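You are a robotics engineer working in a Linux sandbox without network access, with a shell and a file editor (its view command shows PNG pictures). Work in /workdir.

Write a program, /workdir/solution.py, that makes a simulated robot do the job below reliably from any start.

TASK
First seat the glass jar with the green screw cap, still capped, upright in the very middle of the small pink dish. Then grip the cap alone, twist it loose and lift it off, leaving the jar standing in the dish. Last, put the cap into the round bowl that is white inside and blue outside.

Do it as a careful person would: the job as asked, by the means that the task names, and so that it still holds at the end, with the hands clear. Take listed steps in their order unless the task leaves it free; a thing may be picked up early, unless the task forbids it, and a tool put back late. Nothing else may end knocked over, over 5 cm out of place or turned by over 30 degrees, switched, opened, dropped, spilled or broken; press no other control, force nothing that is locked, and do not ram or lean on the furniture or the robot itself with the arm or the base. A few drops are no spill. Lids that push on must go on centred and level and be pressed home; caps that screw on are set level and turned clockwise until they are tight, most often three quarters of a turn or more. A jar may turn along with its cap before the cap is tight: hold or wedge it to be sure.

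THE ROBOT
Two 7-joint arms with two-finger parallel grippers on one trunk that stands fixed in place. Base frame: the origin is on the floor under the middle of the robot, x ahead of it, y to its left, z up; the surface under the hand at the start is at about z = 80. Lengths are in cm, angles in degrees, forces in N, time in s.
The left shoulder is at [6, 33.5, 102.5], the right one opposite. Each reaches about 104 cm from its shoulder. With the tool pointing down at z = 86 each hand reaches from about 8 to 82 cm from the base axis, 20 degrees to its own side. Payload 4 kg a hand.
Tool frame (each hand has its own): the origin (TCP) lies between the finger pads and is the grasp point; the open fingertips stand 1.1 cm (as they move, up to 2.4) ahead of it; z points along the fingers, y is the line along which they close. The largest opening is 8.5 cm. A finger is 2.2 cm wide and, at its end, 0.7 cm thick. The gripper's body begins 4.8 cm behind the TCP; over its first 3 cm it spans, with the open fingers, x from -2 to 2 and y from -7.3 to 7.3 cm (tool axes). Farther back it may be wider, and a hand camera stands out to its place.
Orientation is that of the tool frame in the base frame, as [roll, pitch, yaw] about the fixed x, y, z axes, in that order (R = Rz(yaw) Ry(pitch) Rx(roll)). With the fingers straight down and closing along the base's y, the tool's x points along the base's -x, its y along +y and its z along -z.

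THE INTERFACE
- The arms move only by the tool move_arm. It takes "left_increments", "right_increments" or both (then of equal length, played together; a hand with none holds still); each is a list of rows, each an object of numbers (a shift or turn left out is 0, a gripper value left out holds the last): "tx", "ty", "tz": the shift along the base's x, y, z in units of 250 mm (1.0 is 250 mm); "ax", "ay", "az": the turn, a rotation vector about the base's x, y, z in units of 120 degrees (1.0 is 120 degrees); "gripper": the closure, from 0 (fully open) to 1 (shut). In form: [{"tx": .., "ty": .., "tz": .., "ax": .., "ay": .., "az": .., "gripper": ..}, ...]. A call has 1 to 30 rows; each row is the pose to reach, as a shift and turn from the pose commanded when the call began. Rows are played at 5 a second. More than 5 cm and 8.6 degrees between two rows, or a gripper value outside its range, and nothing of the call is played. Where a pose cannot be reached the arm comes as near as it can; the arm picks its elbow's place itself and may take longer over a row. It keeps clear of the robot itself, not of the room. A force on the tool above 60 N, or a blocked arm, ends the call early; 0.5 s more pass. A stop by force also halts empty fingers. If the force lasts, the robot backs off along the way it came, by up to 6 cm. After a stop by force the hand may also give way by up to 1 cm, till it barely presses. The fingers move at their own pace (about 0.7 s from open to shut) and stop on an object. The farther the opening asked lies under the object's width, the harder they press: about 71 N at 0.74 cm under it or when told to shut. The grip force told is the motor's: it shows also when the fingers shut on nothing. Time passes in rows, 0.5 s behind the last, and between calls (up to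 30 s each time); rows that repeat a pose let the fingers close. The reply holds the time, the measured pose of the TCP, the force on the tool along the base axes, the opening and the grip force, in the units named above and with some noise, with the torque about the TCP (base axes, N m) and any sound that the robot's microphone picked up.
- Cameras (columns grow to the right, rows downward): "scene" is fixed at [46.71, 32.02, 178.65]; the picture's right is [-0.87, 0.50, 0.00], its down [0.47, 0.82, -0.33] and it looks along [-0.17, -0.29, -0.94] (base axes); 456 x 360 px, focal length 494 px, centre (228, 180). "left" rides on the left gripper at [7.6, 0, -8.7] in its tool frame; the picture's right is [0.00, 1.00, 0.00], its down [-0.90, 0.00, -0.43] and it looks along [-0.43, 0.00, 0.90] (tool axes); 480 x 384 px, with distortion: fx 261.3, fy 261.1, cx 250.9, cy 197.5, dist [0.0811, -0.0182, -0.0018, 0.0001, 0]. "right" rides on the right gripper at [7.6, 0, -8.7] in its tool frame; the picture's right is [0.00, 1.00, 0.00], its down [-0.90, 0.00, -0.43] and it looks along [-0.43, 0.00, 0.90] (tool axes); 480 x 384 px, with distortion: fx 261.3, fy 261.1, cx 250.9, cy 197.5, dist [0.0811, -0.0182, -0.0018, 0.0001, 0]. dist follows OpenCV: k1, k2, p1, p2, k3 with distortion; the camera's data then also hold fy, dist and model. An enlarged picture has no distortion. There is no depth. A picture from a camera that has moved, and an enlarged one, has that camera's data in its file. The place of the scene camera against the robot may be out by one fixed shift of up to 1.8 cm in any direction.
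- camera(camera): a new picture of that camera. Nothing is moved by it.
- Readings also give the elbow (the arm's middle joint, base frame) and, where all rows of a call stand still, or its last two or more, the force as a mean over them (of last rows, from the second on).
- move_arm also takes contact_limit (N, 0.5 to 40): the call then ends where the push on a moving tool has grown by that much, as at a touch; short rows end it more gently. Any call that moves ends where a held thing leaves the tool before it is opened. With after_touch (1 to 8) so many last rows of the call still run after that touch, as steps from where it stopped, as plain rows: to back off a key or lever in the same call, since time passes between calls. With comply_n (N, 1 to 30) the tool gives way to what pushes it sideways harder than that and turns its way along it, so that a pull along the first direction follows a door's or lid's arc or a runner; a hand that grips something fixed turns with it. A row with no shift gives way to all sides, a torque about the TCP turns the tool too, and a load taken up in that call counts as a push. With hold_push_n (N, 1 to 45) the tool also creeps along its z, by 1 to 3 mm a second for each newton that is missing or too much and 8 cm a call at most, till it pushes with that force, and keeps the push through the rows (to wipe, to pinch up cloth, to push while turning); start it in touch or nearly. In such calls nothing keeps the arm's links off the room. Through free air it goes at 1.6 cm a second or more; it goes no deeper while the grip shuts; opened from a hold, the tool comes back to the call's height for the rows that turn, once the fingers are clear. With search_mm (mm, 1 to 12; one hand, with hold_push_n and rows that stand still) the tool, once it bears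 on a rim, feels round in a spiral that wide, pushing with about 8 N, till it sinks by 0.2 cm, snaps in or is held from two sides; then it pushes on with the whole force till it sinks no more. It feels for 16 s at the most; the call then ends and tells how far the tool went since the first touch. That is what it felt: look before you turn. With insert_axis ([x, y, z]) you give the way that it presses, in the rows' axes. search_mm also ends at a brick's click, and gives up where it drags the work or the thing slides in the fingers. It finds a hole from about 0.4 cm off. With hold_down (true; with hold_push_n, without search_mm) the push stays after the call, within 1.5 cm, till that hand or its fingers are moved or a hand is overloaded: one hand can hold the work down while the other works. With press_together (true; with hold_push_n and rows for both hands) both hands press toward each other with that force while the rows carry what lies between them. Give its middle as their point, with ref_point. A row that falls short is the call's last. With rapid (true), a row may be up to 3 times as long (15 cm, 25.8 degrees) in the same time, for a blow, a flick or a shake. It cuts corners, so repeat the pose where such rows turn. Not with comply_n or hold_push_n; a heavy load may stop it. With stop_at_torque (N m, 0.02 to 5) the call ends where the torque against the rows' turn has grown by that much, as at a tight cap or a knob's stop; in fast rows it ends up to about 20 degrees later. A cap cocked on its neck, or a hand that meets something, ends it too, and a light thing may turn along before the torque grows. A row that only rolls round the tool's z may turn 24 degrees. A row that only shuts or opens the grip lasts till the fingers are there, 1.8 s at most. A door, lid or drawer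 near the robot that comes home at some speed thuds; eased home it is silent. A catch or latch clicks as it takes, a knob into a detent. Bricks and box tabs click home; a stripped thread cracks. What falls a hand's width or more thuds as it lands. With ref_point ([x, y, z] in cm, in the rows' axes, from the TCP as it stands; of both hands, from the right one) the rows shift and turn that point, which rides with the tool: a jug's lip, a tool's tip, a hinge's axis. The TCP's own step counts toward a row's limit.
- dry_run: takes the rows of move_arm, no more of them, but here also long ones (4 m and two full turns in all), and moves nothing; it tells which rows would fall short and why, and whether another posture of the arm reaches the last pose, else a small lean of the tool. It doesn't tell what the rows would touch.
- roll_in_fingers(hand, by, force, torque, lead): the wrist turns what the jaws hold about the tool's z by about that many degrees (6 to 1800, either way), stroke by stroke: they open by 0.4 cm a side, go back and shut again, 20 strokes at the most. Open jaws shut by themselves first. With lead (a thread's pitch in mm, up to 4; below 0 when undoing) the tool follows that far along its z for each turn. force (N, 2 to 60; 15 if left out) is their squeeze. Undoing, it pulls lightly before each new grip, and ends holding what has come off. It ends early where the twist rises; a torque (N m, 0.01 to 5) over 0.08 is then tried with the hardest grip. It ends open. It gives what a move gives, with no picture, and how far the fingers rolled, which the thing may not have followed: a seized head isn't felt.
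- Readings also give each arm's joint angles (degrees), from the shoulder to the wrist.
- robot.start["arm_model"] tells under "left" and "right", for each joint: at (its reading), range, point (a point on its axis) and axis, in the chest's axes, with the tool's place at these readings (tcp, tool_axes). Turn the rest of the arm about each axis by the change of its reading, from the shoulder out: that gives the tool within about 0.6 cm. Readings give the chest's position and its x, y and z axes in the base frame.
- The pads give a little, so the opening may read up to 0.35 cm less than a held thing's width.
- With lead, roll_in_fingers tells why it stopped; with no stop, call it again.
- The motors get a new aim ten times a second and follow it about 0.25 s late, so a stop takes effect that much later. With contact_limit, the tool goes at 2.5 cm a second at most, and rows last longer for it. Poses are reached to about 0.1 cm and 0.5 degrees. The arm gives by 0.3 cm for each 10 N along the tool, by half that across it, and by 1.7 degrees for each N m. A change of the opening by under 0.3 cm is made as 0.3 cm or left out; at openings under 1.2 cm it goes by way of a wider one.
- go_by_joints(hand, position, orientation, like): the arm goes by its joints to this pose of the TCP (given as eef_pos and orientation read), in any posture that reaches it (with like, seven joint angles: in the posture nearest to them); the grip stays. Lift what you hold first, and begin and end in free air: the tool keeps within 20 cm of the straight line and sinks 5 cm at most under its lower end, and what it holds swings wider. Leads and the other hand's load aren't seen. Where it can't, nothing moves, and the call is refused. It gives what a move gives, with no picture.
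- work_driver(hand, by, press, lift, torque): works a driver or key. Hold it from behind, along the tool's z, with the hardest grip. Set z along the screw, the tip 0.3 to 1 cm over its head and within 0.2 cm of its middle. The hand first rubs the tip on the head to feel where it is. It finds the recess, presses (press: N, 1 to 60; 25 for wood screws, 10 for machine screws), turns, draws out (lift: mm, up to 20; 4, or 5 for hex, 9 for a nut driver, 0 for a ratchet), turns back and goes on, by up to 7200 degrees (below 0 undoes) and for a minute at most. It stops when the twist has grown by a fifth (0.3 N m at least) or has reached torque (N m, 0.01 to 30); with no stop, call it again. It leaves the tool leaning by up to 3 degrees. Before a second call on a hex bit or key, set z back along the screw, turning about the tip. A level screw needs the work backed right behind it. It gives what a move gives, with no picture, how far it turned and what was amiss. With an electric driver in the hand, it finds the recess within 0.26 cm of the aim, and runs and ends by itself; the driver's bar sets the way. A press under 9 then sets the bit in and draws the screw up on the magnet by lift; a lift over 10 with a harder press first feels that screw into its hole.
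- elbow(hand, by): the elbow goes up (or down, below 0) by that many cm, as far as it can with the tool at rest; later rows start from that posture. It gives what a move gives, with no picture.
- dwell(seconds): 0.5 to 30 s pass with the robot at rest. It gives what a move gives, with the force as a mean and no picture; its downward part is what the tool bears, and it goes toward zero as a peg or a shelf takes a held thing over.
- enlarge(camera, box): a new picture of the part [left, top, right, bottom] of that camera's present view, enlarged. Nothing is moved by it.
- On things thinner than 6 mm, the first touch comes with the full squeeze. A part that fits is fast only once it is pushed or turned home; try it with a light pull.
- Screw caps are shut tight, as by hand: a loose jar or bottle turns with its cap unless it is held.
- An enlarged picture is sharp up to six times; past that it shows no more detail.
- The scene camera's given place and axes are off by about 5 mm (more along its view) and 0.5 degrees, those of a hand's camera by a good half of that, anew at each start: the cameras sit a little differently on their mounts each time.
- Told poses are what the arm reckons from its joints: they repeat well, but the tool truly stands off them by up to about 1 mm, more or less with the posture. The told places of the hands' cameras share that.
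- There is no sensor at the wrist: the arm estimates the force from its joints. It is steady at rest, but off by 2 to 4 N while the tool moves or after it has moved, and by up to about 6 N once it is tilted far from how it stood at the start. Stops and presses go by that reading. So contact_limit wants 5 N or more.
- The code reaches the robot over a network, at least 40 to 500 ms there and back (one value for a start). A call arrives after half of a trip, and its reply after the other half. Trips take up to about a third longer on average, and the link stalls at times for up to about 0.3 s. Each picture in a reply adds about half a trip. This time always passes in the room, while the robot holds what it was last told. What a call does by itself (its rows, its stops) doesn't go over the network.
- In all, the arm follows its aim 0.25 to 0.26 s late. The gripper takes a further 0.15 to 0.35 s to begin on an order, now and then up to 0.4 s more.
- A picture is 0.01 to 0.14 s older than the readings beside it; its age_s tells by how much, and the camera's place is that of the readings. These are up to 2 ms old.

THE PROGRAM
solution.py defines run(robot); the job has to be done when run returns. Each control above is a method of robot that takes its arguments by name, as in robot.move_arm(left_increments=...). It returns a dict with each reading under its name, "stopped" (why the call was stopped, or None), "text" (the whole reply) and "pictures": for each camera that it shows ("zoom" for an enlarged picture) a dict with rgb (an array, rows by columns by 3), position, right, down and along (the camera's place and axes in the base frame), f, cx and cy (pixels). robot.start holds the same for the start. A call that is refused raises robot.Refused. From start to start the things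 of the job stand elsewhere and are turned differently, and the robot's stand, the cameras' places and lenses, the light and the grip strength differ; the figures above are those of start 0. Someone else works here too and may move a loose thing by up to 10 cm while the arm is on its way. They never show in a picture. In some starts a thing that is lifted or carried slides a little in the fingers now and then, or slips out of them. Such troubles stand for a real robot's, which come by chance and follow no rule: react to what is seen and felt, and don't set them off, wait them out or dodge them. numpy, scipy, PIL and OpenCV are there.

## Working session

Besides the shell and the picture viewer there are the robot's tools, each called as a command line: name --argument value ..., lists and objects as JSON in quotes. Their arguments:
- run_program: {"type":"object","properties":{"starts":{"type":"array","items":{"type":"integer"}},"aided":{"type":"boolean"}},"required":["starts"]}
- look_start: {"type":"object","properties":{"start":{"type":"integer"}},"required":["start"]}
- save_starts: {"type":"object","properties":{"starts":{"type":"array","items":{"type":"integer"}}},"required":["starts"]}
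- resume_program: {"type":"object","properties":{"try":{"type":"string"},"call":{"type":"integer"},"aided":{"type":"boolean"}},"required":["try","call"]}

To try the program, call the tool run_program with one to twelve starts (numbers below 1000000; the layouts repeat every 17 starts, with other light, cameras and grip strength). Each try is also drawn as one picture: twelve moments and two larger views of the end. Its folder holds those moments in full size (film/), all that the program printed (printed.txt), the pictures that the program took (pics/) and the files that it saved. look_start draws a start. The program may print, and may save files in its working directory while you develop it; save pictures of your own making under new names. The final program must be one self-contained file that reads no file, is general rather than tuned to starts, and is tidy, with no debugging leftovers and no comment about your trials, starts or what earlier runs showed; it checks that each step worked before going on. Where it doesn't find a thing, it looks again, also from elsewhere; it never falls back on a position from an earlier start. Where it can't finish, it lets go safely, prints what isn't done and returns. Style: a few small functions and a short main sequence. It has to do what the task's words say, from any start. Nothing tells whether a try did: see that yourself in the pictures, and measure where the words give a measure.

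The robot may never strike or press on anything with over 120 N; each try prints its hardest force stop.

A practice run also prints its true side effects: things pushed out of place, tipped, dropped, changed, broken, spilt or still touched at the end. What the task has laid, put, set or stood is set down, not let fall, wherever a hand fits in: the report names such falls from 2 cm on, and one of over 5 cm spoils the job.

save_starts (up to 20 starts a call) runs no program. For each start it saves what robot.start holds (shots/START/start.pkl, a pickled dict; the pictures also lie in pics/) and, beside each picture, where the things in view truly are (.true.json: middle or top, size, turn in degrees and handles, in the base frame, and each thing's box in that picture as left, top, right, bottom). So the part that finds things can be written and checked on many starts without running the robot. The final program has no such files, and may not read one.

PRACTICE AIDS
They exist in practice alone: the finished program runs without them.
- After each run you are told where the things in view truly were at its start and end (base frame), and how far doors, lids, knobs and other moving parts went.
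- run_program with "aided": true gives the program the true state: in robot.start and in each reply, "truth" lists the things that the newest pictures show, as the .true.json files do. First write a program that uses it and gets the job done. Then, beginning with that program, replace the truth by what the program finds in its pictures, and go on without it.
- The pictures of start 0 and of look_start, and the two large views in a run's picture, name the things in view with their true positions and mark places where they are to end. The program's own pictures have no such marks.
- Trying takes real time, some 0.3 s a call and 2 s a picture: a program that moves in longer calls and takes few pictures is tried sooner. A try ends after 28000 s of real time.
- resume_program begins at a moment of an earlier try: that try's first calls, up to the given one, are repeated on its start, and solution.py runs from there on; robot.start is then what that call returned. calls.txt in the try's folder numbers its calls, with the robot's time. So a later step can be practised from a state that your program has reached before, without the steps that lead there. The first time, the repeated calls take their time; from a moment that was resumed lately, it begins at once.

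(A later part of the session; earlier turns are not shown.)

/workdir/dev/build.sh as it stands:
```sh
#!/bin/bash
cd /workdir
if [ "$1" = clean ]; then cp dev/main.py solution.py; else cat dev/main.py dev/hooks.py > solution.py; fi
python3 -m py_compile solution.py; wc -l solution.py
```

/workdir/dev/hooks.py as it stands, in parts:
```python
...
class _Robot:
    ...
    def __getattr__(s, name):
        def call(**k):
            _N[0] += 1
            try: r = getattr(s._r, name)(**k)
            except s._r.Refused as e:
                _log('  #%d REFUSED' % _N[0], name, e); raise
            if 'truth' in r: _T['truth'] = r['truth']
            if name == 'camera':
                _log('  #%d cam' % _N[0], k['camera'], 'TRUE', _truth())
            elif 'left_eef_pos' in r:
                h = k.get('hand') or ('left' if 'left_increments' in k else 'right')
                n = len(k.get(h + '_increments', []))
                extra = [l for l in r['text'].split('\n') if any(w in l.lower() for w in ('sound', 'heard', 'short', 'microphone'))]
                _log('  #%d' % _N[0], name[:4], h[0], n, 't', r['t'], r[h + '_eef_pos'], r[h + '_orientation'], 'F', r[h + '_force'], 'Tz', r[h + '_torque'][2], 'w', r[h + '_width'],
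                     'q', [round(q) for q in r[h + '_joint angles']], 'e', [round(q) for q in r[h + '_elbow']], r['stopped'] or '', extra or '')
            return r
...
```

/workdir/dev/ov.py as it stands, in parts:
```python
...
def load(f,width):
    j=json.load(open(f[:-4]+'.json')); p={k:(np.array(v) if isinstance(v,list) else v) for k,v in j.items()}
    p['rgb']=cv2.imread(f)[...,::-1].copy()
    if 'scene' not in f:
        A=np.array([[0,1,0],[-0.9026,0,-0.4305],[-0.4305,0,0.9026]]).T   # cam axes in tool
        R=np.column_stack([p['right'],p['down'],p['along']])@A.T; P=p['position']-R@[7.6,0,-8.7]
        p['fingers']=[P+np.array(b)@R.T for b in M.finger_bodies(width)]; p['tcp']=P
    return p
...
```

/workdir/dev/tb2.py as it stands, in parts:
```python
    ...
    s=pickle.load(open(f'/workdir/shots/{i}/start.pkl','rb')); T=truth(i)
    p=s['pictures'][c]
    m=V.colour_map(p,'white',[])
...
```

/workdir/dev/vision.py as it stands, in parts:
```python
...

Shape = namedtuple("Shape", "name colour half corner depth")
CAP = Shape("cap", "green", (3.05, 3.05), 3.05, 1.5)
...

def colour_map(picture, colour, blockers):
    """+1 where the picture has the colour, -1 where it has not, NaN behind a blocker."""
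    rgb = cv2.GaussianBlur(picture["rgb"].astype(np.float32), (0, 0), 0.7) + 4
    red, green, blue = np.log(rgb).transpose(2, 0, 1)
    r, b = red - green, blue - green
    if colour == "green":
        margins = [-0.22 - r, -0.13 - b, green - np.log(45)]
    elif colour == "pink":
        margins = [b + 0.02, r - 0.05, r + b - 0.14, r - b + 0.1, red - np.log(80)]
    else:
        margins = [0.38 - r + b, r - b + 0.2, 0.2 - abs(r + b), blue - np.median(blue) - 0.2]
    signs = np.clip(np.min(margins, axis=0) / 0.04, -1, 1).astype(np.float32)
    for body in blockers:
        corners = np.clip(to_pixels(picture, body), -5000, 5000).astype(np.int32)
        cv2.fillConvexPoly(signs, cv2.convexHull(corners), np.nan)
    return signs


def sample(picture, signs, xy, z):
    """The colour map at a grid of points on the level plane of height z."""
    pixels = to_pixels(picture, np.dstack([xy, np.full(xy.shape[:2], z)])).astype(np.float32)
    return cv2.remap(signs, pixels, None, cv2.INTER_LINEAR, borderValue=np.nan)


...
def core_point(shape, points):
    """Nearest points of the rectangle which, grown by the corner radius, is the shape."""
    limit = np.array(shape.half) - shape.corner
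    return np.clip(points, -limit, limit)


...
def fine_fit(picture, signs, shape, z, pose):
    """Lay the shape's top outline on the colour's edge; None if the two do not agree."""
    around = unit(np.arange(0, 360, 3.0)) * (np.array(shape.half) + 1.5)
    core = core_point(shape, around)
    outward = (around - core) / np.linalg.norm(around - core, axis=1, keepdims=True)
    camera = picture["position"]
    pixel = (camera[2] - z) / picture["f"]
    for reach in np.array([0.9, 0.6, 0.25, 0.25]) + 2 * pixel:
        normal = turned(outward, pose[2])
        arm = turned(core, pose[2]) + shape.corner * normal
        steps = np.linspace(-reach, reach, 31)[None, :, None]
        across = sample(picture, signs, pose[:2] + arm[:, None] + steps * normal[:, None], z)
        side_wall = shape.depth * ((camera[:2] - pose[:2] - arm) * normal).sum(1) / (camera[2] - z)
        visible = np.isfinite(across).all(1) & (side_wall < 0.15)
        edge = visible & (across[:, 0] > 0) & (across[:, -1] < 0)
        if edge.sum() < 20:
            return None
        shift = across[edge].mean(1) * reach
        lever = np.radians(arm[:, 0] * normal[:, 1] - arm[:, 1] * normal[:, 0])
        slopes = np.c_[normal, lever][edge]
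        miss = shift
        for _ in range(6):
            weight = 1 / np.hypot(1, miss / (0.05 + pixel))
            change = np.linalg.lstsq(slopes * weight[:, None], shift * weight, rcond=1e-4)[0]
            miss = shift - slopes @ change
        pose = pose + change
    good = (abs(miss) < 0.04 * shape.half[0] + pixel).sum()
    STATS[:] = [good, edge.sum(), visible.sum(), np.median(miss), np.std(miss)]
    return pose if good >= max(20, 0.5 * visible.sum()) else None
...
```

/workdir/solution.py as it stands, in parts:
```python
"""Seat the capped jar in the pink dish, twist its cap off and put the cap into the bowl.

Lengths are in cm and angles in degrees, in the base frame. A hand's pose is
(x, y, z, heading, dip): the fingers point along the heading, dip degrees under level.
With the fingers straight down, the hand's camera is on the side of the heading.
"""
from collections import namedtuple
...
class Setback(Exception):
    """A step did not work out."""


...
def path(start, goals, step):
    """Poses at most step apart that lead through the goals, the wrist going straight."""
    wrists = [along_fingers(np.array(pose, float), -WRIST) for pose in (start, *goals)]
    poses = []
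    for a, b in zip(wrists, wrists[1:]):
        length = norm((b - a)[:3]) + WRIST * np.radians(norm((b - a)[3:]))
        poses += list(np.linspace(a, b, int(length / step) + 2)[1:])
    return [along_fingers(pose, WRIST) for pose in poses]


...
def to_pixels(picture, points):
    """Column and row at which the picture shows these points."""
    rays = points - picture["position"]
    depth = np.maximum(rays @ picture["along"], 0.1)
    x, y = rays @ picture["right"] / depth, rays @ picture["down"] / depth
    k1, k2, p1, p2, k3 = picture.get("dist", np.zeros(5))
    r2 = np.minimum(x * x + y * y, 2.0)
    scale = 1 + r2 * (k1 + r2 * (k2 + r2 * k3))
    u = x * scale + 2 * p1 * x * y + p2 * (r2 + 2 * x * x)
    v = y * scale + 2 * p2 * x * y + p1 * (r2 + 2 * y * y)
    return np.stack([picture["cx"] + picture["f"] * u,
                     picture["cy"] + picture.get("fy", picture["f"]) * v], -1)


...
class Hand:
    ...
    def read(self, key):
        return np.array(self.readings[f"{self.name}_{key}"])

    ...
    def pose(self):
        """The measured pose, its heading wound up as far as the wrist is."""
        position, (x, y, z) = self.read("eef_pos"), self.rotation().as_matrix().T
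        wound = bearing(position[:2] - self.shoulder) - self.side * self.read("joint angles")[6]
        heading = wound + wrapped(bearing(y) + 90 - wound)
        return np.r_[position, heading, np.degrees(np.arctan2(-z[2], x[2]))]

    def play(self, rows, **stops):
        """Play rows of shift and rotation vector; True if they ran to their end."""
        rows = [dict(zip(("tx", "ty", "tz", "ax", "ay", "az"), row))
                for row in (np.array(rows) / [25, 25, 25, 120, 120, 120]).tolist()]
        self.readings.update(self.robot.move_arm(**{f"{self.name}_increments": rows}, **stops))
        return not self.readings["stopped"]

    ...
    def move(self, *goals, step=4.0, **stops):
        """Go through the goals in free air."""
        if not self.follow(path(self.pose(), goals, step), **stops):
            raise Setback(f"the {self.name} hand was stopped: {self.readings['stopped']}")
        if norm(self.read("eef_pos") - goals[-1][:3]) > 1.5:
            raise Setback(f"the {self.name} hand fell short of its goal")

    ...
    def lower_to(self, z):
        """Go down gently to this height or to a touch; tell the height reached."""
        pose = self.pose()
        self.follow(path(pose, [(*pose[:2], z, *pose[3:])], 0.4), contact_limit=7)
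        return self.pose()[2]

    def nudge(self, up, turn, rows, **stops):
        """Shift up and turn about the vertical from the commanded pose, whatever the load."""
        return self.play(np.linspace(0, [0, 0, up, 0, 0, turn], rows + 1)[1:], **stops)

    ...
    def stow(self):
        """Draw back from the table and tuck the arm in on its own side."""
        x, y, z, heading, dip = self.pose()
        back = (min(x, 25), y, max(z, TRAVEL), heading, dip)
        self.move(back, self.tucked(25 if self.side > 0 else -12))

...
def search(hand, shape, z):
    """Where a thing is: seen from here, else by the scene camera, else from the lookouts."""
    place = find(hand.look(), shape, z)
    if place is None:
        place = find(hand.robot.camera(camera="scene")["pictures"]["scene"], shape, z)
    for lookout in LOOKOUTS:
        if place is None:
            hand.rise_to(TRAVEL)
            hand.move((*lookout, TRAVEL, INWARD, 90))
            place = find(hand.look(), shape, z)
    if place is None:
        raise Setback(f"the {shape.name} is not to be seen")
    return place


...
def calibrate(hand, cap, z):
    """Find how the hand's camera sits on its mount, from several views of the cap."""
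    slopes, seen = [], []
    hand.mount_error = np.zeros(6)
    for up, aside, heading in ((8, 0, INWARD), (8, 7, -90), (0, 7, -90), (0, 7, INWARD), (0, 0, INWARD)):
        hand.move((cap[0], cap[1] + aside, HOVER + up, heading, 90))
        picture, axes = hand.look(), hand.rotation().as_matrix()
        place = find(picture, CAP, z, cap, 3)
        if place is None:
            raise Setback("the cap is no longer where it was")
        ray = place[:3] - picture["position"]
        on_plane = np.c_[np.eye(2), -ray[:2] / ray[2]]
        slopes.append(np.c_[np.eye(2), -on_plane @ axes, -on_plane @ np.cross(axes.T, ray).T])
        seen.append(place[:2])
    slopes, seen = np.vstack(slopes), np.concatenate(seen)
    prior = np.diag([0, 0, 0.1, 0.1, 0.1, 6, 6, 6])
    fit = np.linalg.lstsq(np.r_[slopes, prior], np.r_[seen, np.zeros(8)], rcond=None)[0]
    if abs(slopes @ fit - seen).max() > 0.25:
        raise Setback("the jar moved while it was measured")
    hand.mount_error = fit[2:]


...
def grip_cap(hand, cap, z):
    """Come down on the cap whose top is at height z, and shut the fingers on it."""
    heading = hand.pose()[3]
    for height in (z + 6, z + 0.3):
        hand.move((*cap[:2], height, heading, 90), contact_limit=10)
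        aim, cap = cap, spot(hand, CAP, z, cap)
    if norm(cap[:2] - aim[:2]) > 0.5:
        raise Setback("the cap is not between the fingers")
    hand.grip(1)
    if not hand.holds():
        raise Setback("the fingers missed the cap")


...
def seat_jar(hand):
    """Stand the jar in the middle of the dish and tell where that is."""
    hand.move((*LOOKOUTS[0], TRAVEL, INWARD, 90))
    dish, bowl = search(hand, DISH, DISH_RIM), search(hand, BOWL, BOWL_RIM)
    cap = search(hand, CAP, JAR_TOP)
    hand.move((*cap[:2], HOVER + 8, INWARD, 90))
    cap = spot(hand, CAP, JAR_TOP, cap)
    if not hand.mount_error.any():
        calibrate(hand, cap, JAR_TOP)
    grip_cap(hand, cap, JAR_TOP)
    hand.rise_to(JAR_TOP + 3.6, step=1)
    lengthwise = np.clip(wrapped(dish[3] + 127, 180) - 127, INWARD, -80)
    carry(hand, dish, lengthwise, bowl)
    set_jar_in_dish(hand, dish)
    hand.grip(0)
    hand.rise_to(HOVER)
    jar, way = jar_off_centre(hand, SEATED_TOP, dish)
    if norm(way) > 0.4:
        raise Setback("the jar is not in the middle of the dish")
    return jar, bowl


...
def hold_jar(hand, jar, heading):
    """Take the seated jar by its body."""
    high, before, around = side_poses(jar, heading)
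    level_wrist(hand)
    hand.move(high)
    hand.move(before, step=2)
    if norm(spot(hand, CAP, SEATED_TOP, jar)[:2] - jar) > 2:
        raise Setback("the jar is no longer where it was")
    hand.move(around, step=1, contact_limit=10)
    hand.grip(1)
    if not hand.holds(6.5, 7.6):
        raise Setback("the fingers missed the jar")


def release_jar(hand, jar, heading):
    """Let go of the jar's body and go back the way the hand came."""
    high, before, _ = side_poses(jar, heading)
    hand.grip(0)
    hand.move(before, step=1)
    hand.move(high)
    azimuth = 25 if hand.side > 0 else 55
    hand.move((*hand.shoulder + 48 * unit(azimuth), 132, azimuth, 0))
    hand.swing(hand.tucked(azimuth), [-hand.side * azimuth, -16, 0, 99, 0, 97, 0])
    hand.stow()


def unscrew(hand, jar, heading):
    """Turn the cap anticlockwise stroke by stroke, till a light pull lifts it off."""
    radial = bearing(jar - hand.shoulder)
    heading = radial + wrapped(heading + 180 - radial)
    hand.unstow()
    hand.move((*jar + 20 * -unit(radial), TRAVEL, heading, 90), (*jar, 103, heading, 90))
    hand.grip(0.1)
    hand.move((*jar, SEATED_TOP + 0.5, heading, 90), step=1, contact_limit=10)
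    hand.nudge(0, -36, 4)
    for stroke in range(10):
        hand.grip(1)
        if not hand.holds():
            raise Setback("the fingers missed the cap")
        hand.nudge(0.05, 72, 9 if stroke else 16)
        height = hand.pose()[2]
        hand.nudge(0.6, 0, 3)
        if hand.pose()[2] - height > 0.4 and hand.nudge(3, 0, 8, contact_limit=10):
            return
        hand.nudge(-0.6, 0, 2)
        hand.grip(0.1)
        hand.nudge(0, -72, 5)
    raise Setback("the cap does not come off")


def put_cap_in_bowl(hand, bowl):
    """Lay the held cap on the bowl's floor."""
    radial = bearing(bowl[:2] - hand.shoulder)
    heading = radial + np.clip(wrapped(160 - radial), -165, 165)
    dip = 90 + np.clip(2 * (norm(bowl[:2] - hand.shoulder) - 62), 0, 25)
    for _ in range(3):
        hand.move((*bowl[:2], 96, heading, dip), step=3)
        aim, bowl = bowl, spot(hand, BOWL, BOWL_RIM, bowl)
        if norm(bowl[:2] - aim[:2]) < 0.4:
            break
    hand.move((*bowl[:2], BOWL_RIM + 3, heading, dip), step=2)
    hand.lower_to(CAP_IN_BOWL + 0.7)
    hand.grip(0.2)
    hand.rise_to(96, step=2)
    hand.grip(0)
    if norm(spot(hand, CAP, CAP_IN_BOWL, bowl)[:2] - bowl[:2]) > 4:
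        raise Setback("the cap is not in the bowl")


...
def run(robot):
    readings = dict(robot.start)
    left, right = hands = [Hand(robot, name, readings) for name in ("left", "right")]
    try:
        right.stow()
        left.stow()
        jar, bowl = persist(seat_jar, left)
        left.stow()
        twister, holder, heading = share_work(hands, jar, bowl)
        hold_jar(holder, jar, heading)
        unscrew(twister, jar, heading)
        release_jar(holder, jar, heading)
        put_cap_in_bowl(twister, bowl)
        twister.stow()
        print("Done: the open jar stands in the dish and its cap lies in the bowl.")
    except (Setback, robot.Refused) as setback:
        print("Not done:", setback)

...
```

View /workdir/dev/a.png

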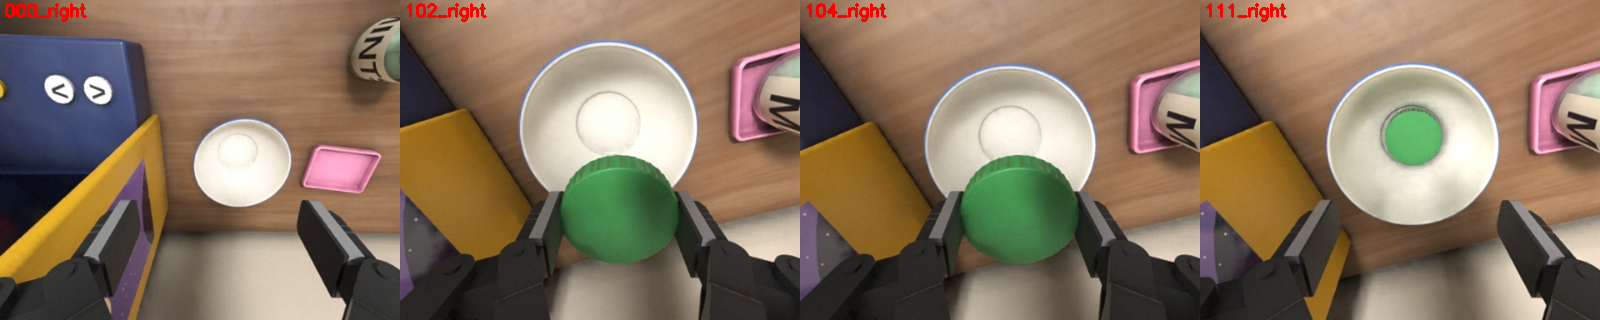

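```bash
cd /workdir; cp dev/main.py dev/main_v1.py; cat > dev/main.py <<'E'
"""Seat the capped jar in the pink dish, twist its cap off and put the cap into the bowl.

Lengths are in cm and angles in degrees, in the base frame. A thing's place is
[x, y, z of its top, yaw]. A hand's pose is [x, y, z, heading, dip]: the fingers point along
the heading, dip degrees under level; when they point down, the camera is on the heading's side.
"""
from collections import namedtuple

import cv2
import numpy as np
from numpy.linalg import norm
from scipy.spatial.transform import Rotation

# A thing's top is a rounded rectangle (half sizes, corner radius) over a side wall (depth).
Shape = namedtuple("Shape", "name colour half corner depth")
CAP = Shape("cap", "green", (3.05, 3.05), 3.05, 1.5)
DISH = Shape("dish", "pink", (5.5, 4.0), 0.9, 1.0)
BOWL = Shape("bowl", "white", (7.4, 7.4), 7.4, 0.0)

TABLE = 80.0
JAR_TOP, SEATED_TOP = TABLE + 11.1, TABLE + 11.5   # of the cap, with the jar outside and in the dish
DISH_RIM, BOWL_RIM = TABLE + 1.8, TABLE + 6.8
CAP_ON_TABLE, CAP_IN_BOWL = TABLE + 1.5, TABLE + 2.3
LOWEST, CARRY, HOVER, CLEAR, TRAVEL = TABLE + np.array([2.4, 14.7, 17, 23, 32])   # of the TCP
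WRIST = 31.0                                       # from the TCP back to the middle of the wrist
LOOKOUTS = np.array([(30, 5), (42, -5), (42, 20), (24, -8), (24, 22)])


class Setback(Exception):
    """A step did not work out."""


# ---------------------------------------------------------------- geometry

def unit(angle):
    """The level unit vector at an angle, or one row for each of several angles."""
    return np.stack([np.cos(np.radians(angle)), np.sin(np.radians(angle))], -1)


def bearing(vector):
    return np.degrees(np.arctan2(vector[..., 1], vector[..., 0]))


def wrapped(angle, period=360):
    return (angle + period / 2) % period - period / 2


def turned(points, angle):
    return points @ np.array([unit(angle), unit(angle + 90)])


def apart(a, b):
    """The level distance between two places."""
    return norm(np.subtract(a[:2], b[:2]))


def cylinder(xy, radius, heights):
    return np.array([(*xy[:2] + radius * u, z) for u in unit(np.arange(0, 360, 15)) for z in heights])


def tool_rotation(pose):
    return Rotation.from_euler("xyz", [180, pose[4] - 90, pose[3]], degrees=True)


def along_fingers(pose, length):
    return np.add(pose, np.r_[tool_rotation(pose).apply([0, 0, length]), 0, 0])


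def path(start, goals, step):
    """Poses at most step apart that lead through the goals, the wrist going straight."""
    wrists = [along_fingers(pose, -WRIST) for pose in (start, *goals)]
    poses = []
    for a, b in zip(wrists, wrists[1:]):
        length = norm((b - a)[:3]) + WRIST * np.radians(norm((b - a)[3:]))
        poses += list(np.linspace(a, b, int(length / step) + 2)[1:])
    return [along_fingers(pose, WRIST) for pose in poses]


# ---------------------------------------------------------------- finding a shape in a picture

def to_pixels(picture, points):
    """Column and row at which the picture shows these points."""
    rays = points - picture["position"]
    depth = np.maximum(rays @ picture["along"], 0.1)
    x, y = rays @ picture["right"] / depth, rays @ picture["down"] / depth
    k1, k2, p1, p2, k3 = picture.get("dist", np.zeros(5))
    r2 = np.minimum(x * x + y * y, 2.0)
    scale = 1 + r2 * (k1 + r2 * (k2 + r2 * k3))
    u = x * scale + 2 * p1 * x * y + p2 * (r2 + 2 * x * x)
    v = y * scale + 2 * p2 * x * y + p1 * (r2 + 2 * y * y)
    return np.stack([picture["cx"] + picture["f"] * u,
                     picture["cy"] + picture.get("fy", picture["f"]) * v], -1)


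def colour_map(picture, colour, blockers):
    """+1 where the picture has the colour, -1 where it has not, NaN behind a convex blocker."""
    rgb = cv2.GaussianBlur(picture["rgb"].astype(np.float32), (0, 0), 0.7) + 4
    red, green, blue = np.log(rgb).transpose(2, 0, 1)
    r, b = red - green, blue - green
    if colour == "green":
        margins = [-0.22 - r, -0.13 - b, green - np.log(45)]
    elif colour == "pink":
        margins = [b + 0.02, r - 0.05, r + b - 0.14, r - b + 0.1, red - np.log(80)]
    else:
        margins = [0.38 - r + b, r - b + 0.2, 0.2 - abs(r + b), blue - np.median(blue) - 0.2]
    signs = np.clip(np.min(margins, axis=0) / 0.04, -1, 1).astype(np.float32)
    if colour == "pink":   # the dish's rim may shine white
        glare = np.clip((rgb.min(2) - 200) / 20, -1, 1)
        signs = np.maximum(signs, np.minimum(glare, cv2.dilate(signs, np.ones((13, 13)))))
    for body in blockers:
        corners = np.clip(to_pixels(picture, body), -5000, 5000).astype(np.int32)
        cv2.fillConvexPoly(signs, cv2.convexHull(corners), np.nan)
    return signs


def sample(picture, signs, xy, z):
    """The colour map at a grid of points on the level plane of height z."""
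    pixels = to_pixels(picture, np.dstack([xy, np.full(xy.shape[:2], z)])).astype(np.float32)
    return cv2.remap(signs, pixels, None, cv2.INTER_LINEAR, borderValue=np.nan)


def grid(centre, half, step=0.25):
    ticks = np.arange(-round(half / step), round(half / step) + 1) * step
    return np.dstack(np.meshgrid(ticks, ticks)) + centre


def core_point(shape, points):
    """Nearest points of the rectangle which, grown by the corner radius, is the shape."""
    limit = np.array(shape.half) - shape.corner
    return np.clip(points, -limit, limit)


def rough_fit(picture, signs, shape, z, near, reach):
    """The place at which the shape best covers its colour with none of it just around, or None."""
    size = shape.half[0] + 3
    places = grid(near, reach + size)
    view = np.nan_to_num(np.fmin(sample(picture, signs, places, z),
                                 sample(picture, signs, places, z - shape.depth)))
    best_score, best = 1.0, None
    for yaw in range(0, 180, 180 if shape.half[0] == shape.half[1] else 6):
        local = turned(grid(0, size), -yaw)
        gap = norm(local - core_point(shape, local), axis=2) - shape.corner
        score = (cv2.filter2D(view, -1, np.float32(gap < 0))
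                 - 3 * cv2.filter2D(np.maximum(view, 0), -1, np.float32(abs(gap - 0.9) < 0.7)))
        score[abs(places - near).max(2) > reach] = 0
        if score.max() > best_score:
            best_score, best = score.max(), np.r_[places.reshape(-1, 2)[score.argmax()], z, yaw]
    return best


def fine_fit(picture, signs, shape, place, free_z):
    """Lay the shape's top outline on the colour's edge; None if the two do not agree."""
    around = unit(np.arange(0, 360, 3.0)) * (np.array(shape.half) + 1.5)
    core = core_point(shape, around)
    outward = (around - core) / norm(around - core, axis=1, keepdims=True)
    camera = picture["position"]
    pixel = norm(camera - place[:3]) / picture["f"]
    for reach in np.array([0.9, 0.6, 0.4, 0.25, 0.25]) + 2 * pixel:
        normal = turned(outward, place[3])
        arm = turned(core, place[3]) + shape.corner * normal
        steps = np.linspace(-reach, reach, 31)[None, :, None] * normal[:, None]
        across = sample(picture, signs, place[:2] + arm[:, None] + steps, place[2])
        overhang = ((place[:2] + arm - camera[:2]) * normal).sum(1) / (camera[2] - place[2])
        visible = np.isfinite(across).all(1) & (overhang * shape.depth > -0.2)   # no side wall shows
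        edge = visible & (across[:, 0] > 0) & (across[:, -1] < 0)
        if edge.sum() < 20:
            return None
        miss = shift = across[edge].mean(1) * reach
        lever = np.radians(arm[:, 0] * normal[:, 1] - arm[:, 1] * normal[:, 0])
        slopes = np.c_[normal, overhang * free_z, lever][edge]
        for _ in range(6):
            weight = 1 / np.hypot(1, miss / (0.05 + pixel))
            change = np.linalg.lstsq(slopes * weight[:, None], shift * weight, rcond=1e-4)[0]
            miss = shift - slopes @ change
        place = place + change
    agreeing = (abs(miss) < 0.04 * shape.half[0] + pixel).sum()
    return place if agreeing >= max(20, 0.6 * visible.sum()) else None


def find(picture, shape, z, near=(45, 5), reach=32, jar=None, free_z=False):
    """The place of the shape whose top is at height z, or None. The jar may hide a part of it."""
    blockers = picture.get("blockers", [])
    if jar is not None:
        blockers = blockers + [cylinder(jar, 3.8, (jar[2], jar[2] - 11.2))]
    signs = colour_map(picture, shape.colour, blockers)
    place = rough_fit(picture, signs, shape, z, np.array(near[:2], float), reach)
    return None if place is None else fine_fit(picture, signs, shape, place, free_z)


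# ---------------------------------------------------------------- a hand

class Hand:
    """One arm with its gripper and camera. Both hands share one dict of the latest readings."""

    def __init__(self, robot, name, readings):
        self.robot, self.name, self.readings = robot, name, readings
        self.side = 1 if name == "left" else -1
        self.shoulder = np.array([6, 33.5 * self.side])
        self.free_azimuth = 25 if name == "left" else 55   # a free way from the shoulder to the table
        self.mount_error = np.zeros(6)                     # camera's shift and turn (radians), tool axes
        self.shut = False

    def read(self, key):
        return np.array(self.readings[f"{self.name}_{key}"])

    def rotation(self):
        return Rotation.from_euler("xyz", self.read("orientation"), degrees=True)

    def pose(self):
        """The measured pose, its heading wound up as far as the wrist is."""
        position, (x, y, z) = self.read("eef_pos"), self.rotation().as_matrix().T
        wound = self.radial(position) - self.side * self.read("joint angles")[6]
        heading = wound + wrapped(bearing(y) + 90 - wound)
        return np.r_[position, heading, np.degrees(np.arctan2(-z[2], x[2]))]

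    def radial(self, place):
        return bearing(place[:2] - self.shoulder)

    def above(self, place, z, turn=0):
        """Fingers down and camera toward the robot, then turned, as far as the wrist allows."""
        heading = np.clip(turn - 180 * self.side, self.radial(place) - 160, self.radial(place) + 160)
        return np.r_[place[:2], z, heading, 90]

    def tucked(self, azimuth):
        return np.r_[self.shoulder + 20 * unit(azimuth), TRAVEL + 4, azimuth, 90]

    def levelled(self):
        return np.r_[self.shoulder + 48 * unit(self.free_azimuth), TRAVEL + 20, self.free_azimuth, 0]

    def holds(self, low=5.8, high=6.5):
        """Whether the fingers are shut on something of this width: by default, the cap."""
        return self.shut and low < self.read("width") < high

    def play(self, rows, **stops):
        """Play rows of shift and rotation vector; True if they ran to their end."""
        rows = [dict(zip(("tx", "ty", "tz", "ax", "ay", "az"), row))
                for row in (np.array(rows) / [25, 25, 25, 120, 120, 120]).tolist()]
        self.readings.update(self.robot.move_arm(**{f"{self.name}_increments": rows}, **stops))
        return not self.readings["stopped"]

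    def follow(self, poses, **stops):
        for first in range(0, len(poses), 20):
            position, undo = self.read("eef_pos"), self.rotation().inv()
            rows = [np.r_[pose[:3] - position, (tool_rotation(pose) * undo).as_rotvec(degrees=True)]
                    for pose in poses[first:first + 20]]
            if not self.play(rows, **stops):
                return False
        return True

    def move(self, *goals, step=4.0, **stops):
        """Go through the goals in free air."""
        if not self.follow(path(self.pose(), goals, step), **stops):
            raise Setback(self.readings["stopped"])
        if norm(self.read("eef_pos") - goals[-1][:3]) > 1.5:
            raise Setback(f"the {self.name} hand fell short of its goal")

    def rise_to(self, z, step=2.0):
        pose = self.pose()
        if pose[2] < z - 0.5:
            self.move(np.r_[pose[:2], z, pose[3:]], step=step)

    def lower_to(self, z):
        """Go down gently, to this height or to a touch."""
        pose = self.pose()
        self.follow(path(pose, [np.r_[pose[:2], z, pose[3:]]], 0.4), contact_limit=7)

    def nudge(self, up, turn, rows, **stops):
        """Shift up and turn about the vertical from the commanded pose, whatever the load."""
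        return self.play(np.linspace(0, [0, 0, up, 0, 0, turn], rows + 1)[1:], **stops)

    def grip(self, closure):
        self.shut = closure == 1
        self.readings.update(self.robot.move_arm(**{f"{self.name}_increments": [{"gripper": closure}]}))

    def let_go(self):
        """Set down what the hand holds from above, open the fingers and raise them."""
        if self.holds():
            self.lower_to(LOWEST)
        if self.shut:
            self.grip(0.15)
        self.rise_to(CLEAR)
        self.grip(0)

    def stow(self):
        """Draw back from the table and tuck the arm in on its own side."""
        x, y, z, heading, dip = self.pose()
        self.move(np.r_[min(x, 25), y, max(z, TRAVEL), heading, dip],
                  self.tucked(25 if self.side > 0 else -12))

    def swing(self, pose, lift, elbow, wrist):
        """Go by the joints to a pose at the free azimuth, with these bends of the arm."""
        self.readings.update(self.robot.go_by_joints(
            hand=self.name, position=pose[:3].tolist(), orientation=[180, pose[4] - 90, pose[3]],
            like=[-self.side * self.free_azimuth, lift, 0, elbow, 0, wrist, 0]))

    def raise_elbow(self):
        self.readings.update(self.robot.elbow(hand=self.name, by=15))

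    def blockers(self):
        """Convex bodies, as points in the tool frame, that stand in the view of the hand's camera."""
        w = self.read("width") / 2
        parts = [(1.4, [(w - 0.15, 2.3), (w + 1.3, 2.3), (w - 0.15, -2.5), (w + 1.8, -2.5)]),
                 (2.1, [(w - 0.4, -1.6), (w + 3.8, -1.6), (1.0, -6.0), (7.5, -7.0)]),
                 (2.1, [(0, -4.4), (3, -4.4), (0, -8), (3, -8)])]
        fingers = [[(x, side * y, z) for y, z in outline for x in (-half, half)]
                   for half, outline in parts for side in (-1, 1)]
        return fingers + [cylinder(np.zeros(2), 3.5, (0, 2.5))] * bool(self.holds())

    def look(self):
        """A picture of the hand's camera, with its mount corrected and its blockers given."""
        picture, rotation = dict(self.robot.camera(camera=self.name)["pictures"][self.name]), self.rotation()
        shift, turn = rotation.apply(self.mount_error.reshape(2, 3))
        picture["position"] = picture["position"] + shift
        for axis in ("right", "down", "along"):
            picture[axis] = Rotation.from_rotvec(turn).apply(np.array(picture[axis]))
        picture["blockers"] = [self.read("eef_pos") + rotation.apply(body) for body in self.blockers()]
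        return picture


# ---------------------------------------------------------------- looking for things

def views(hand):
    """Pictures from where the hand is, from the scene camera and then from the lookouts."""
    yield hand.look()
    yield hand.robot.camera(camera="scene")["pictures"]["scene"]
    hand.rise_to(CLEAR)
    for lookout in LOOKOUTS:
        hand.move(hand.above(lookout, TRAVEL))
        yield hand.look()


def search(hand, shape, *heights, jar=None):
    """The place of a thing anywhere on the table."""
    for picture in views(hand):
        for z in heights:
            place = find(picture, shape, z, jar=jar)
            if place is not None:
                return place
    raise Setback(f"the {shape.name} is not to be seen")


def spot(picture, shape, last, **options):
    """The present place of a thing, at or near its last one."""
    place = find(picture, shape, last[2], last, 12, **options)
    if place is None:
        raise Setback(f"the {shape.name} is not where it was expected")
    return place


def calibrate(hand, cap):
    """Find how the hand's camera sits on its mount, from several views of the cap."""
    slopes, seen = [], []
    for z, aside, turn in ((CLEAR, 0, 0), (CLEAR, 7, 90), (HOVER, 7, 90), (HOVER, 7, 0), (HOVER, 0, 0)):
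        hand.move(hand.above(cap[:2] + (0, aside), z, turn))
        picture, axes = hand.look(), hand.rotation().as_matrix()
        place = spot(picture, CAP, cap)
        if apart(place, cap) > 2:
            raise Setback("the jar has moved")
        ray = place[:3] - picture["position"]
        onto_plane = np.c_[np.eye(2), -ray[:2] / ray[2]]
        slopes.append(np.c_[np.eye(2), -onto_plane @ axes, -onto_plane @ np.cross(axes.T, ray).T])
        seen.append(place[:2])
    slopes, seen = np.vstack(slopes), np.concatenate(seen)
    restraint = np.diag([0, 0, 0.1, 0.1, 0.1, 6, 6, 6])   # on the cap's place, the shift and the turn
    fit = np.linalg.lstsq(np.r_[slopes, restraint], np.r_[seen, np.zeros(8)], rcond=None)[0]
    if abs(slopes @ fit - seen).max() > 0.25:
        raise Setback("the views of the cap do not agree")
    hand.mount_error = fit[2:]


# ---------------------------------------------------------------- step 1: the jar into the dish

def grip_cap(hand, cap):
    """Come down on the cap, turned as the hand now is, and shut the fingers on it."""
    attitude = hand.pose()[3:]
    for z in (cap[2] + 6, max(cap[2] + 0.3, LOWEST)):
        cap = spot(hand.look(), CAP, cap)
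        hand.move(np.r_[cap[:2], hand.pose()[2], attitude])
        hand.move(np.r_[cap[:2], z, attitude], contact_limit=10)
    if apart(spot(hand.look(), CAP, cap), cap) > 0.7:
        raise Setback("the cap is not between the fingers")
    hand.grip(1)
    if not hand.holds():
        raise Setback("the fingers missed the cap")


def carry(hand, goal, bowl):
    """Carry the jar to this pose, low over the table and round the bowl."""
    hand.rise_to(CARRY, step=1)
    way = np.array(path(hand.pose(), [goal], 2.0))
    offsets = way[:-1, :2] - bowl[:2]
    way[:-1, :2] = bowl[:2] + offsets * np.maximum(1, 13 / norm(offsets, axis=1, keepdims=True))
    hand.move(*way)


def jar_and_dish(hand, top, dish):
    """The places of the jar under the hand and of the dish, from one picture."""
    picture = hand.look()
    jar = spot({**picture, "blockers": []}, CAP, np.r_[hand.pose()[:2], top], free_z=hand.holds())
    return jar, spot(picture, DISH, dish, jar=jar)


def lower_into_dish(hand, dish, bowl):
    """Bring the held jar over the middle of the dish and lower it onto the dish's floor."""
    way = np.full(2, np.inf)
    for _ in range(6):
        if norm(way) > 2:   # the camera sees the dish best from over one of its short sides
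            carry(hand, hand.above(dish, CARRY, min(wrapped(dish[3] - 50, 180) + 50, 100)), bowl)
        pose = hand.pose()
        jar, dish = jar_and_dish(hand, pose[2] - 0.3, dish)
        way = dish[:2] - jar[:2]
        if norm(way) <= 2:
            hand.move(np.r_[pose[:2] + way, pose[2:4], 90], step=1)
        if norm(way) < 0.3:
            hand.lower_to(SEATED_TOP - 1)
            if hand.holds() and jar[2] - (pose[2] - hand.pose()[2]) < SEATED_TOP + 0.7:
                return dish
            break
    raise Setback("the jar did not come down on the floor of the dish")


def seat_jar(hand, free_places):
    """Stand the capped jar in the middle of the dish and tell its place."""
    hand.let_go()
    hand.move(hand.above(LOOKOUTS[0], TRAVEL))
    cap = search(hand, CAP, JAR_TOP)
    dish, bowl = search(hand, DISH, DISH_RIM, jar=cap), search(hand, BOWL, BOWL_RIM, jar=cap)
    if apart(cap, dish) < 6:
        cap[2] = SEATED_TOP
    if apart(cap, dish) > 12 or not free_places:
        free_places.append(cap)
    if not hand.mount_error.any():
        calibrate(hand, cap)
    hand.move(hand.above(cap, CLEAR))
    grip_cap(hand, cap)
    try:
        dish = lower_into_dish(hand, dish, bowl)
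    except Setback:
        if hand.holds():
            carry(hand, hand.above(free_places[-1], CARRY), bowl)
        raise
    hand.grip(0)
    hand.rise_to(HOVER)
    jar, dish = jar_and_dish(hand, SEATED_TOP, dish)
    if apart(jar, dish) > 0.4:
        raise Setback("the jar is not in the middle of the dish")
    return jar


# ---------------------------------------------------------------- step 2: the cap off the jar

def share_work(left, right, jar, bowl):
    """The hand that twists, the hand that holds and its heading, with room enough for both."""
    def merit(choice):
        twister, holder, heading = choice
        usual, middle, span = (-65, 10, 40) if holder is left else (45, 50, 25)
        wrists = jar[:2] - np.outer([29.6, 37.1], unit(heading)) - holder.shoulder
        palm = jar[:2] - np.outer(np.arange(0, 13, 2), unit(heading))
        room = min(66 - apart(jar, twister.shoulder),                             # reach
                   (135 - abs(wrapped(heading + 180 - twister.radial(jar)))) / 3,  # range of the wrist
                   (span - abs(bearing(wrists) - middle).max()) / 3,              # free way for the arm
                   norm(wrists, axis=1).min() - 27,                               # bend of the elbow
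                   norm(palm - bowl[:2], axis=1).min() - 13.5)                    # gap to the bowl
        return min(room, 2) - abs(heading - usual) / 50
    return max([(left, right, heading) for heading in range(0, 90, 2)]
               + [(right, left, heading) for heading in range(-104, -20, 2)], key=merit)


def side_poses(jar, heading):
    """Poses of the holding hand: high up, just before the jar, and round its body."""
    around = along_fingers(np.r_[jar[:2], TABLE + 5.8, heading, 20], -0.5)
    before = along_fingers(around, -8)
    return before + [0, 0, 14, 0, 0], before, around


def hold_jar(hand, jar, heading):
    """Take the seated jar by its body, from the side."""
    high, before, around = side_poses(jar, heading)
    for pose, stops in ((high, {}), (before, {"contact_limit": 15})):
        hand.move(pose, **stops)
        if apart(spot(hand.look(), CAP, jar), jar) > 2:
            raise Setback("the jar has moved")
    hand.move(around, step=1, contact_limit=10)
    hand.grip(1)
    if not hand.holds(6.5, 7.6):
        raise Setback("the fingers missed the jar")


def release_jar(hand, jar, heading):
    """Let go of the jar's body and go back the way the hand came."""
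    high, before, _ = side_poses(jar, heading)
    hand.grip(0)
    if hand.pose()[2] < before[2]:
        hand.move(before, step=1)
    hand.move(high, hand.levelled())
    hand.swing(hand.tucked(hand.free_azimuth), -16, 99, 97)
    hand.stow()


def unscrew(hand, jar, holder_heading):
    """Turn the cap anticlockwise stroke by stroke, till a light pull lifts it off."""
    radial = hand.radial(jar)
    heading = radial + wrapped(holder_heading + 180 - radial)   # the camera over the holding hand
    hand.move(hand.tucked(hand.free_azimuth), np.r_[jar[:2] - 20 * unit(radial), TRAVEL, heading, 90],
              np.r_[jar[:2], CLEAR, heading, 90])
    hand.raise_elbow()
    seen = spot(hand.look(), CAP, jar)
    if apart(seen, jar) > 2:
        raise Setback("the jar has moved")
    if not hand.mount_error.any():
        hand.mount_error[:3] = hand.rotation().inv().apply(jar[:3] - seen[:3])
    hand.grip(0.1)
    hand.move(np.r_[jar[:2], SEATED_TOP + 0.5, heading, 90], step=1, contact_limit=10)
    for stroke in range(10):
        hand.move(np.r_[jar[:2], SEATED_TOP + 0.5 + 0.04 * stroke, heading - 36, 90], step=4.4)
        hand.grip(1)
        if not hand.holds():
            raise Setback("the fingers missed the cap")
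        hand.nudge(0.05, 72, 9 if stroke else 16)
        height = hand.pose()[2]
        hand.nudge(0.6, 0, 3)
        if not hand.holds() or (hand.pose()[2] > height + 0.4 and hand.nudge(3, 0, 8, contact_limit=10)):
            return
        if not hand.holds():
            return
        hand.nudge(-0.5, 0, 2)
        hand.grip(0.1)
    raise Setback("the cap does not come off")


def open_jar(left, right, free_places):
    """Seat the jar, hold it and take its cap off; tell the hand with the cap and the jar's place."""
    right.stow()
    jar = persist(seat_jar, left, free_places)
    left.move(left.above(LOOKOUTS[0], TRAVEL))
    twister, holder, heading = share_work(left, right, jar, search(left, BOWL, BOWL_RIM, jar=jar))
    left.stow()
    holder.move(holder.tucked(holder.free_azimuth))
    holder.swing(holder.levelled(), -18, 128, -20)
    cap_in_hand = False
    try:
        hold_jar(holder, jar, heading)
        unscrew(twister, jar, heading)
        cap_in_hand = twister.holds()
    finally:
        if not cap_in_hand:
            twister.let_go()
        release_jar(holder, jar, heading)
    return twister, jar


# ---------------------------------------------------------------- step 3: the cap into the bowl

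def reach_over(hand, place, z, obstacles):
    """A pose over the place from which the hand can go down past these (place, radius) obstacles."""
    outline = np.array([(0, -7), (0, -4), (0, 4), (0, 7), (6, 0), (10, 0)])   # fingers and camera
    heights = LOWEST + np.array([2, 0, 0, 2, 7, 7])

    def merit(turn):
        points = place[:2] + turned(outline, hand.above(place, z, turn)[3])
        gaps = [norm(points - other[:2], axis=1)[heights < other[2] + 1].min() - radius
                for other, radius in obstacles]
        return min(4, *gaps) - abs(turn + 20) / 40
    lean = np.clip(1.3 * (apart(place, hand.shoulder) - 52), 0, 25)
    return hand.above(place, z, max(range(-90, 91, 10), key=merit)) + [0, 0, 0, 0, lean]


def fetch_cap(hand, jar):
    """Pick the cap up again from where it fell; False if it lies in the bowl."""
    hand.let_go()
    cap = search(hand, CAP, CAP_ON_TABLE, SEATED_TOP)
    bowl = search(hand, BOWL, BOWL_RIM, jar=jar)
    if apart(cap, bowl) < 5:
        return False
    hand.move(reach_over(hand, cap, CLEAR, [(jar, 3.6), (bowl, 7.5)]))
    grip_cap(hand, cap)
    hand.rise_to(CARRY + 1)
    return True


def put_cap_in_bowl(hand, jar):
    """Lay the cap on the floor of the bowl."""
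    if not hand.holds() and not fetch_cap(hand, jar):
        return
    hand.raise_elbow()
    bowl = search(hand, BOWL, BOWL_RIM, jar=jar)
    for _ in range(4):
        hand.move(reach_over(hand, bowl, CARRY, [(jar, 3.6)]), step=3)
        aim, bowl = bowl, spot(hand.look(), BOWL, bowl, jar=jar)
        if apart(aim, bowl) < 0.3:
            break
    hand.lower_to(CAP_IN_BOWL + 0.9)
    if hand.pose()[2] > CAP_IN_BOWL + 2.5:
        hand.rise_to(CARRY)
        raise Setback("the cap did not come down to the floor of the bowl")
    hand.grip(0.2)
    hand.let_go()
    picture = hand.look()
    if apart(spot(picture, CAP, np.r_[bowl[:2], CAP_IN_BOWL]), bowl) > 4:
        raise Setback("the cap is not in the bowl")


# ---------------------------------------------------------------- the job

def persist(step, *args, tries=4):
    """Do a step, beginning it anew after a setback."""
    for tries_left in reversed(range(tries)):
        try:
            return step(*args)
        except Setback as setback:
            if not tries_left:
                raise
            print("Trying again:", setback)


def run(robot):
    readings = dict(robot.start)
    left, right = Hand(robot, "left", readings), Hand(robot, "right", readings)
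    try:
        twister, jar = persist(open_jar, left, right, [], tries=2)
        persist(put_cap_in_bowl, twister, jar)
        twister.move(twister.above(jar, CLEAR))
        twister.look()
        twister.stow()
        print("Done: the open jar stands in the dish and its cap lies in the bowl.")
    except (Setback, robot.Refused) as setback:
        print("Not done:", setback)
        left.let_go()
        right.let_go()
E
sed -i 's/for _n in .calibrate.*split():/for _n in "calibrate grip_cap carry lower_into_dish seat_jar hold_jar release_jar unscrew put_cap_in_bowl search fetch_cap open_jar".split():/' dev/hooks.py; dev/build.sh
```

```text
681 solution.py
```

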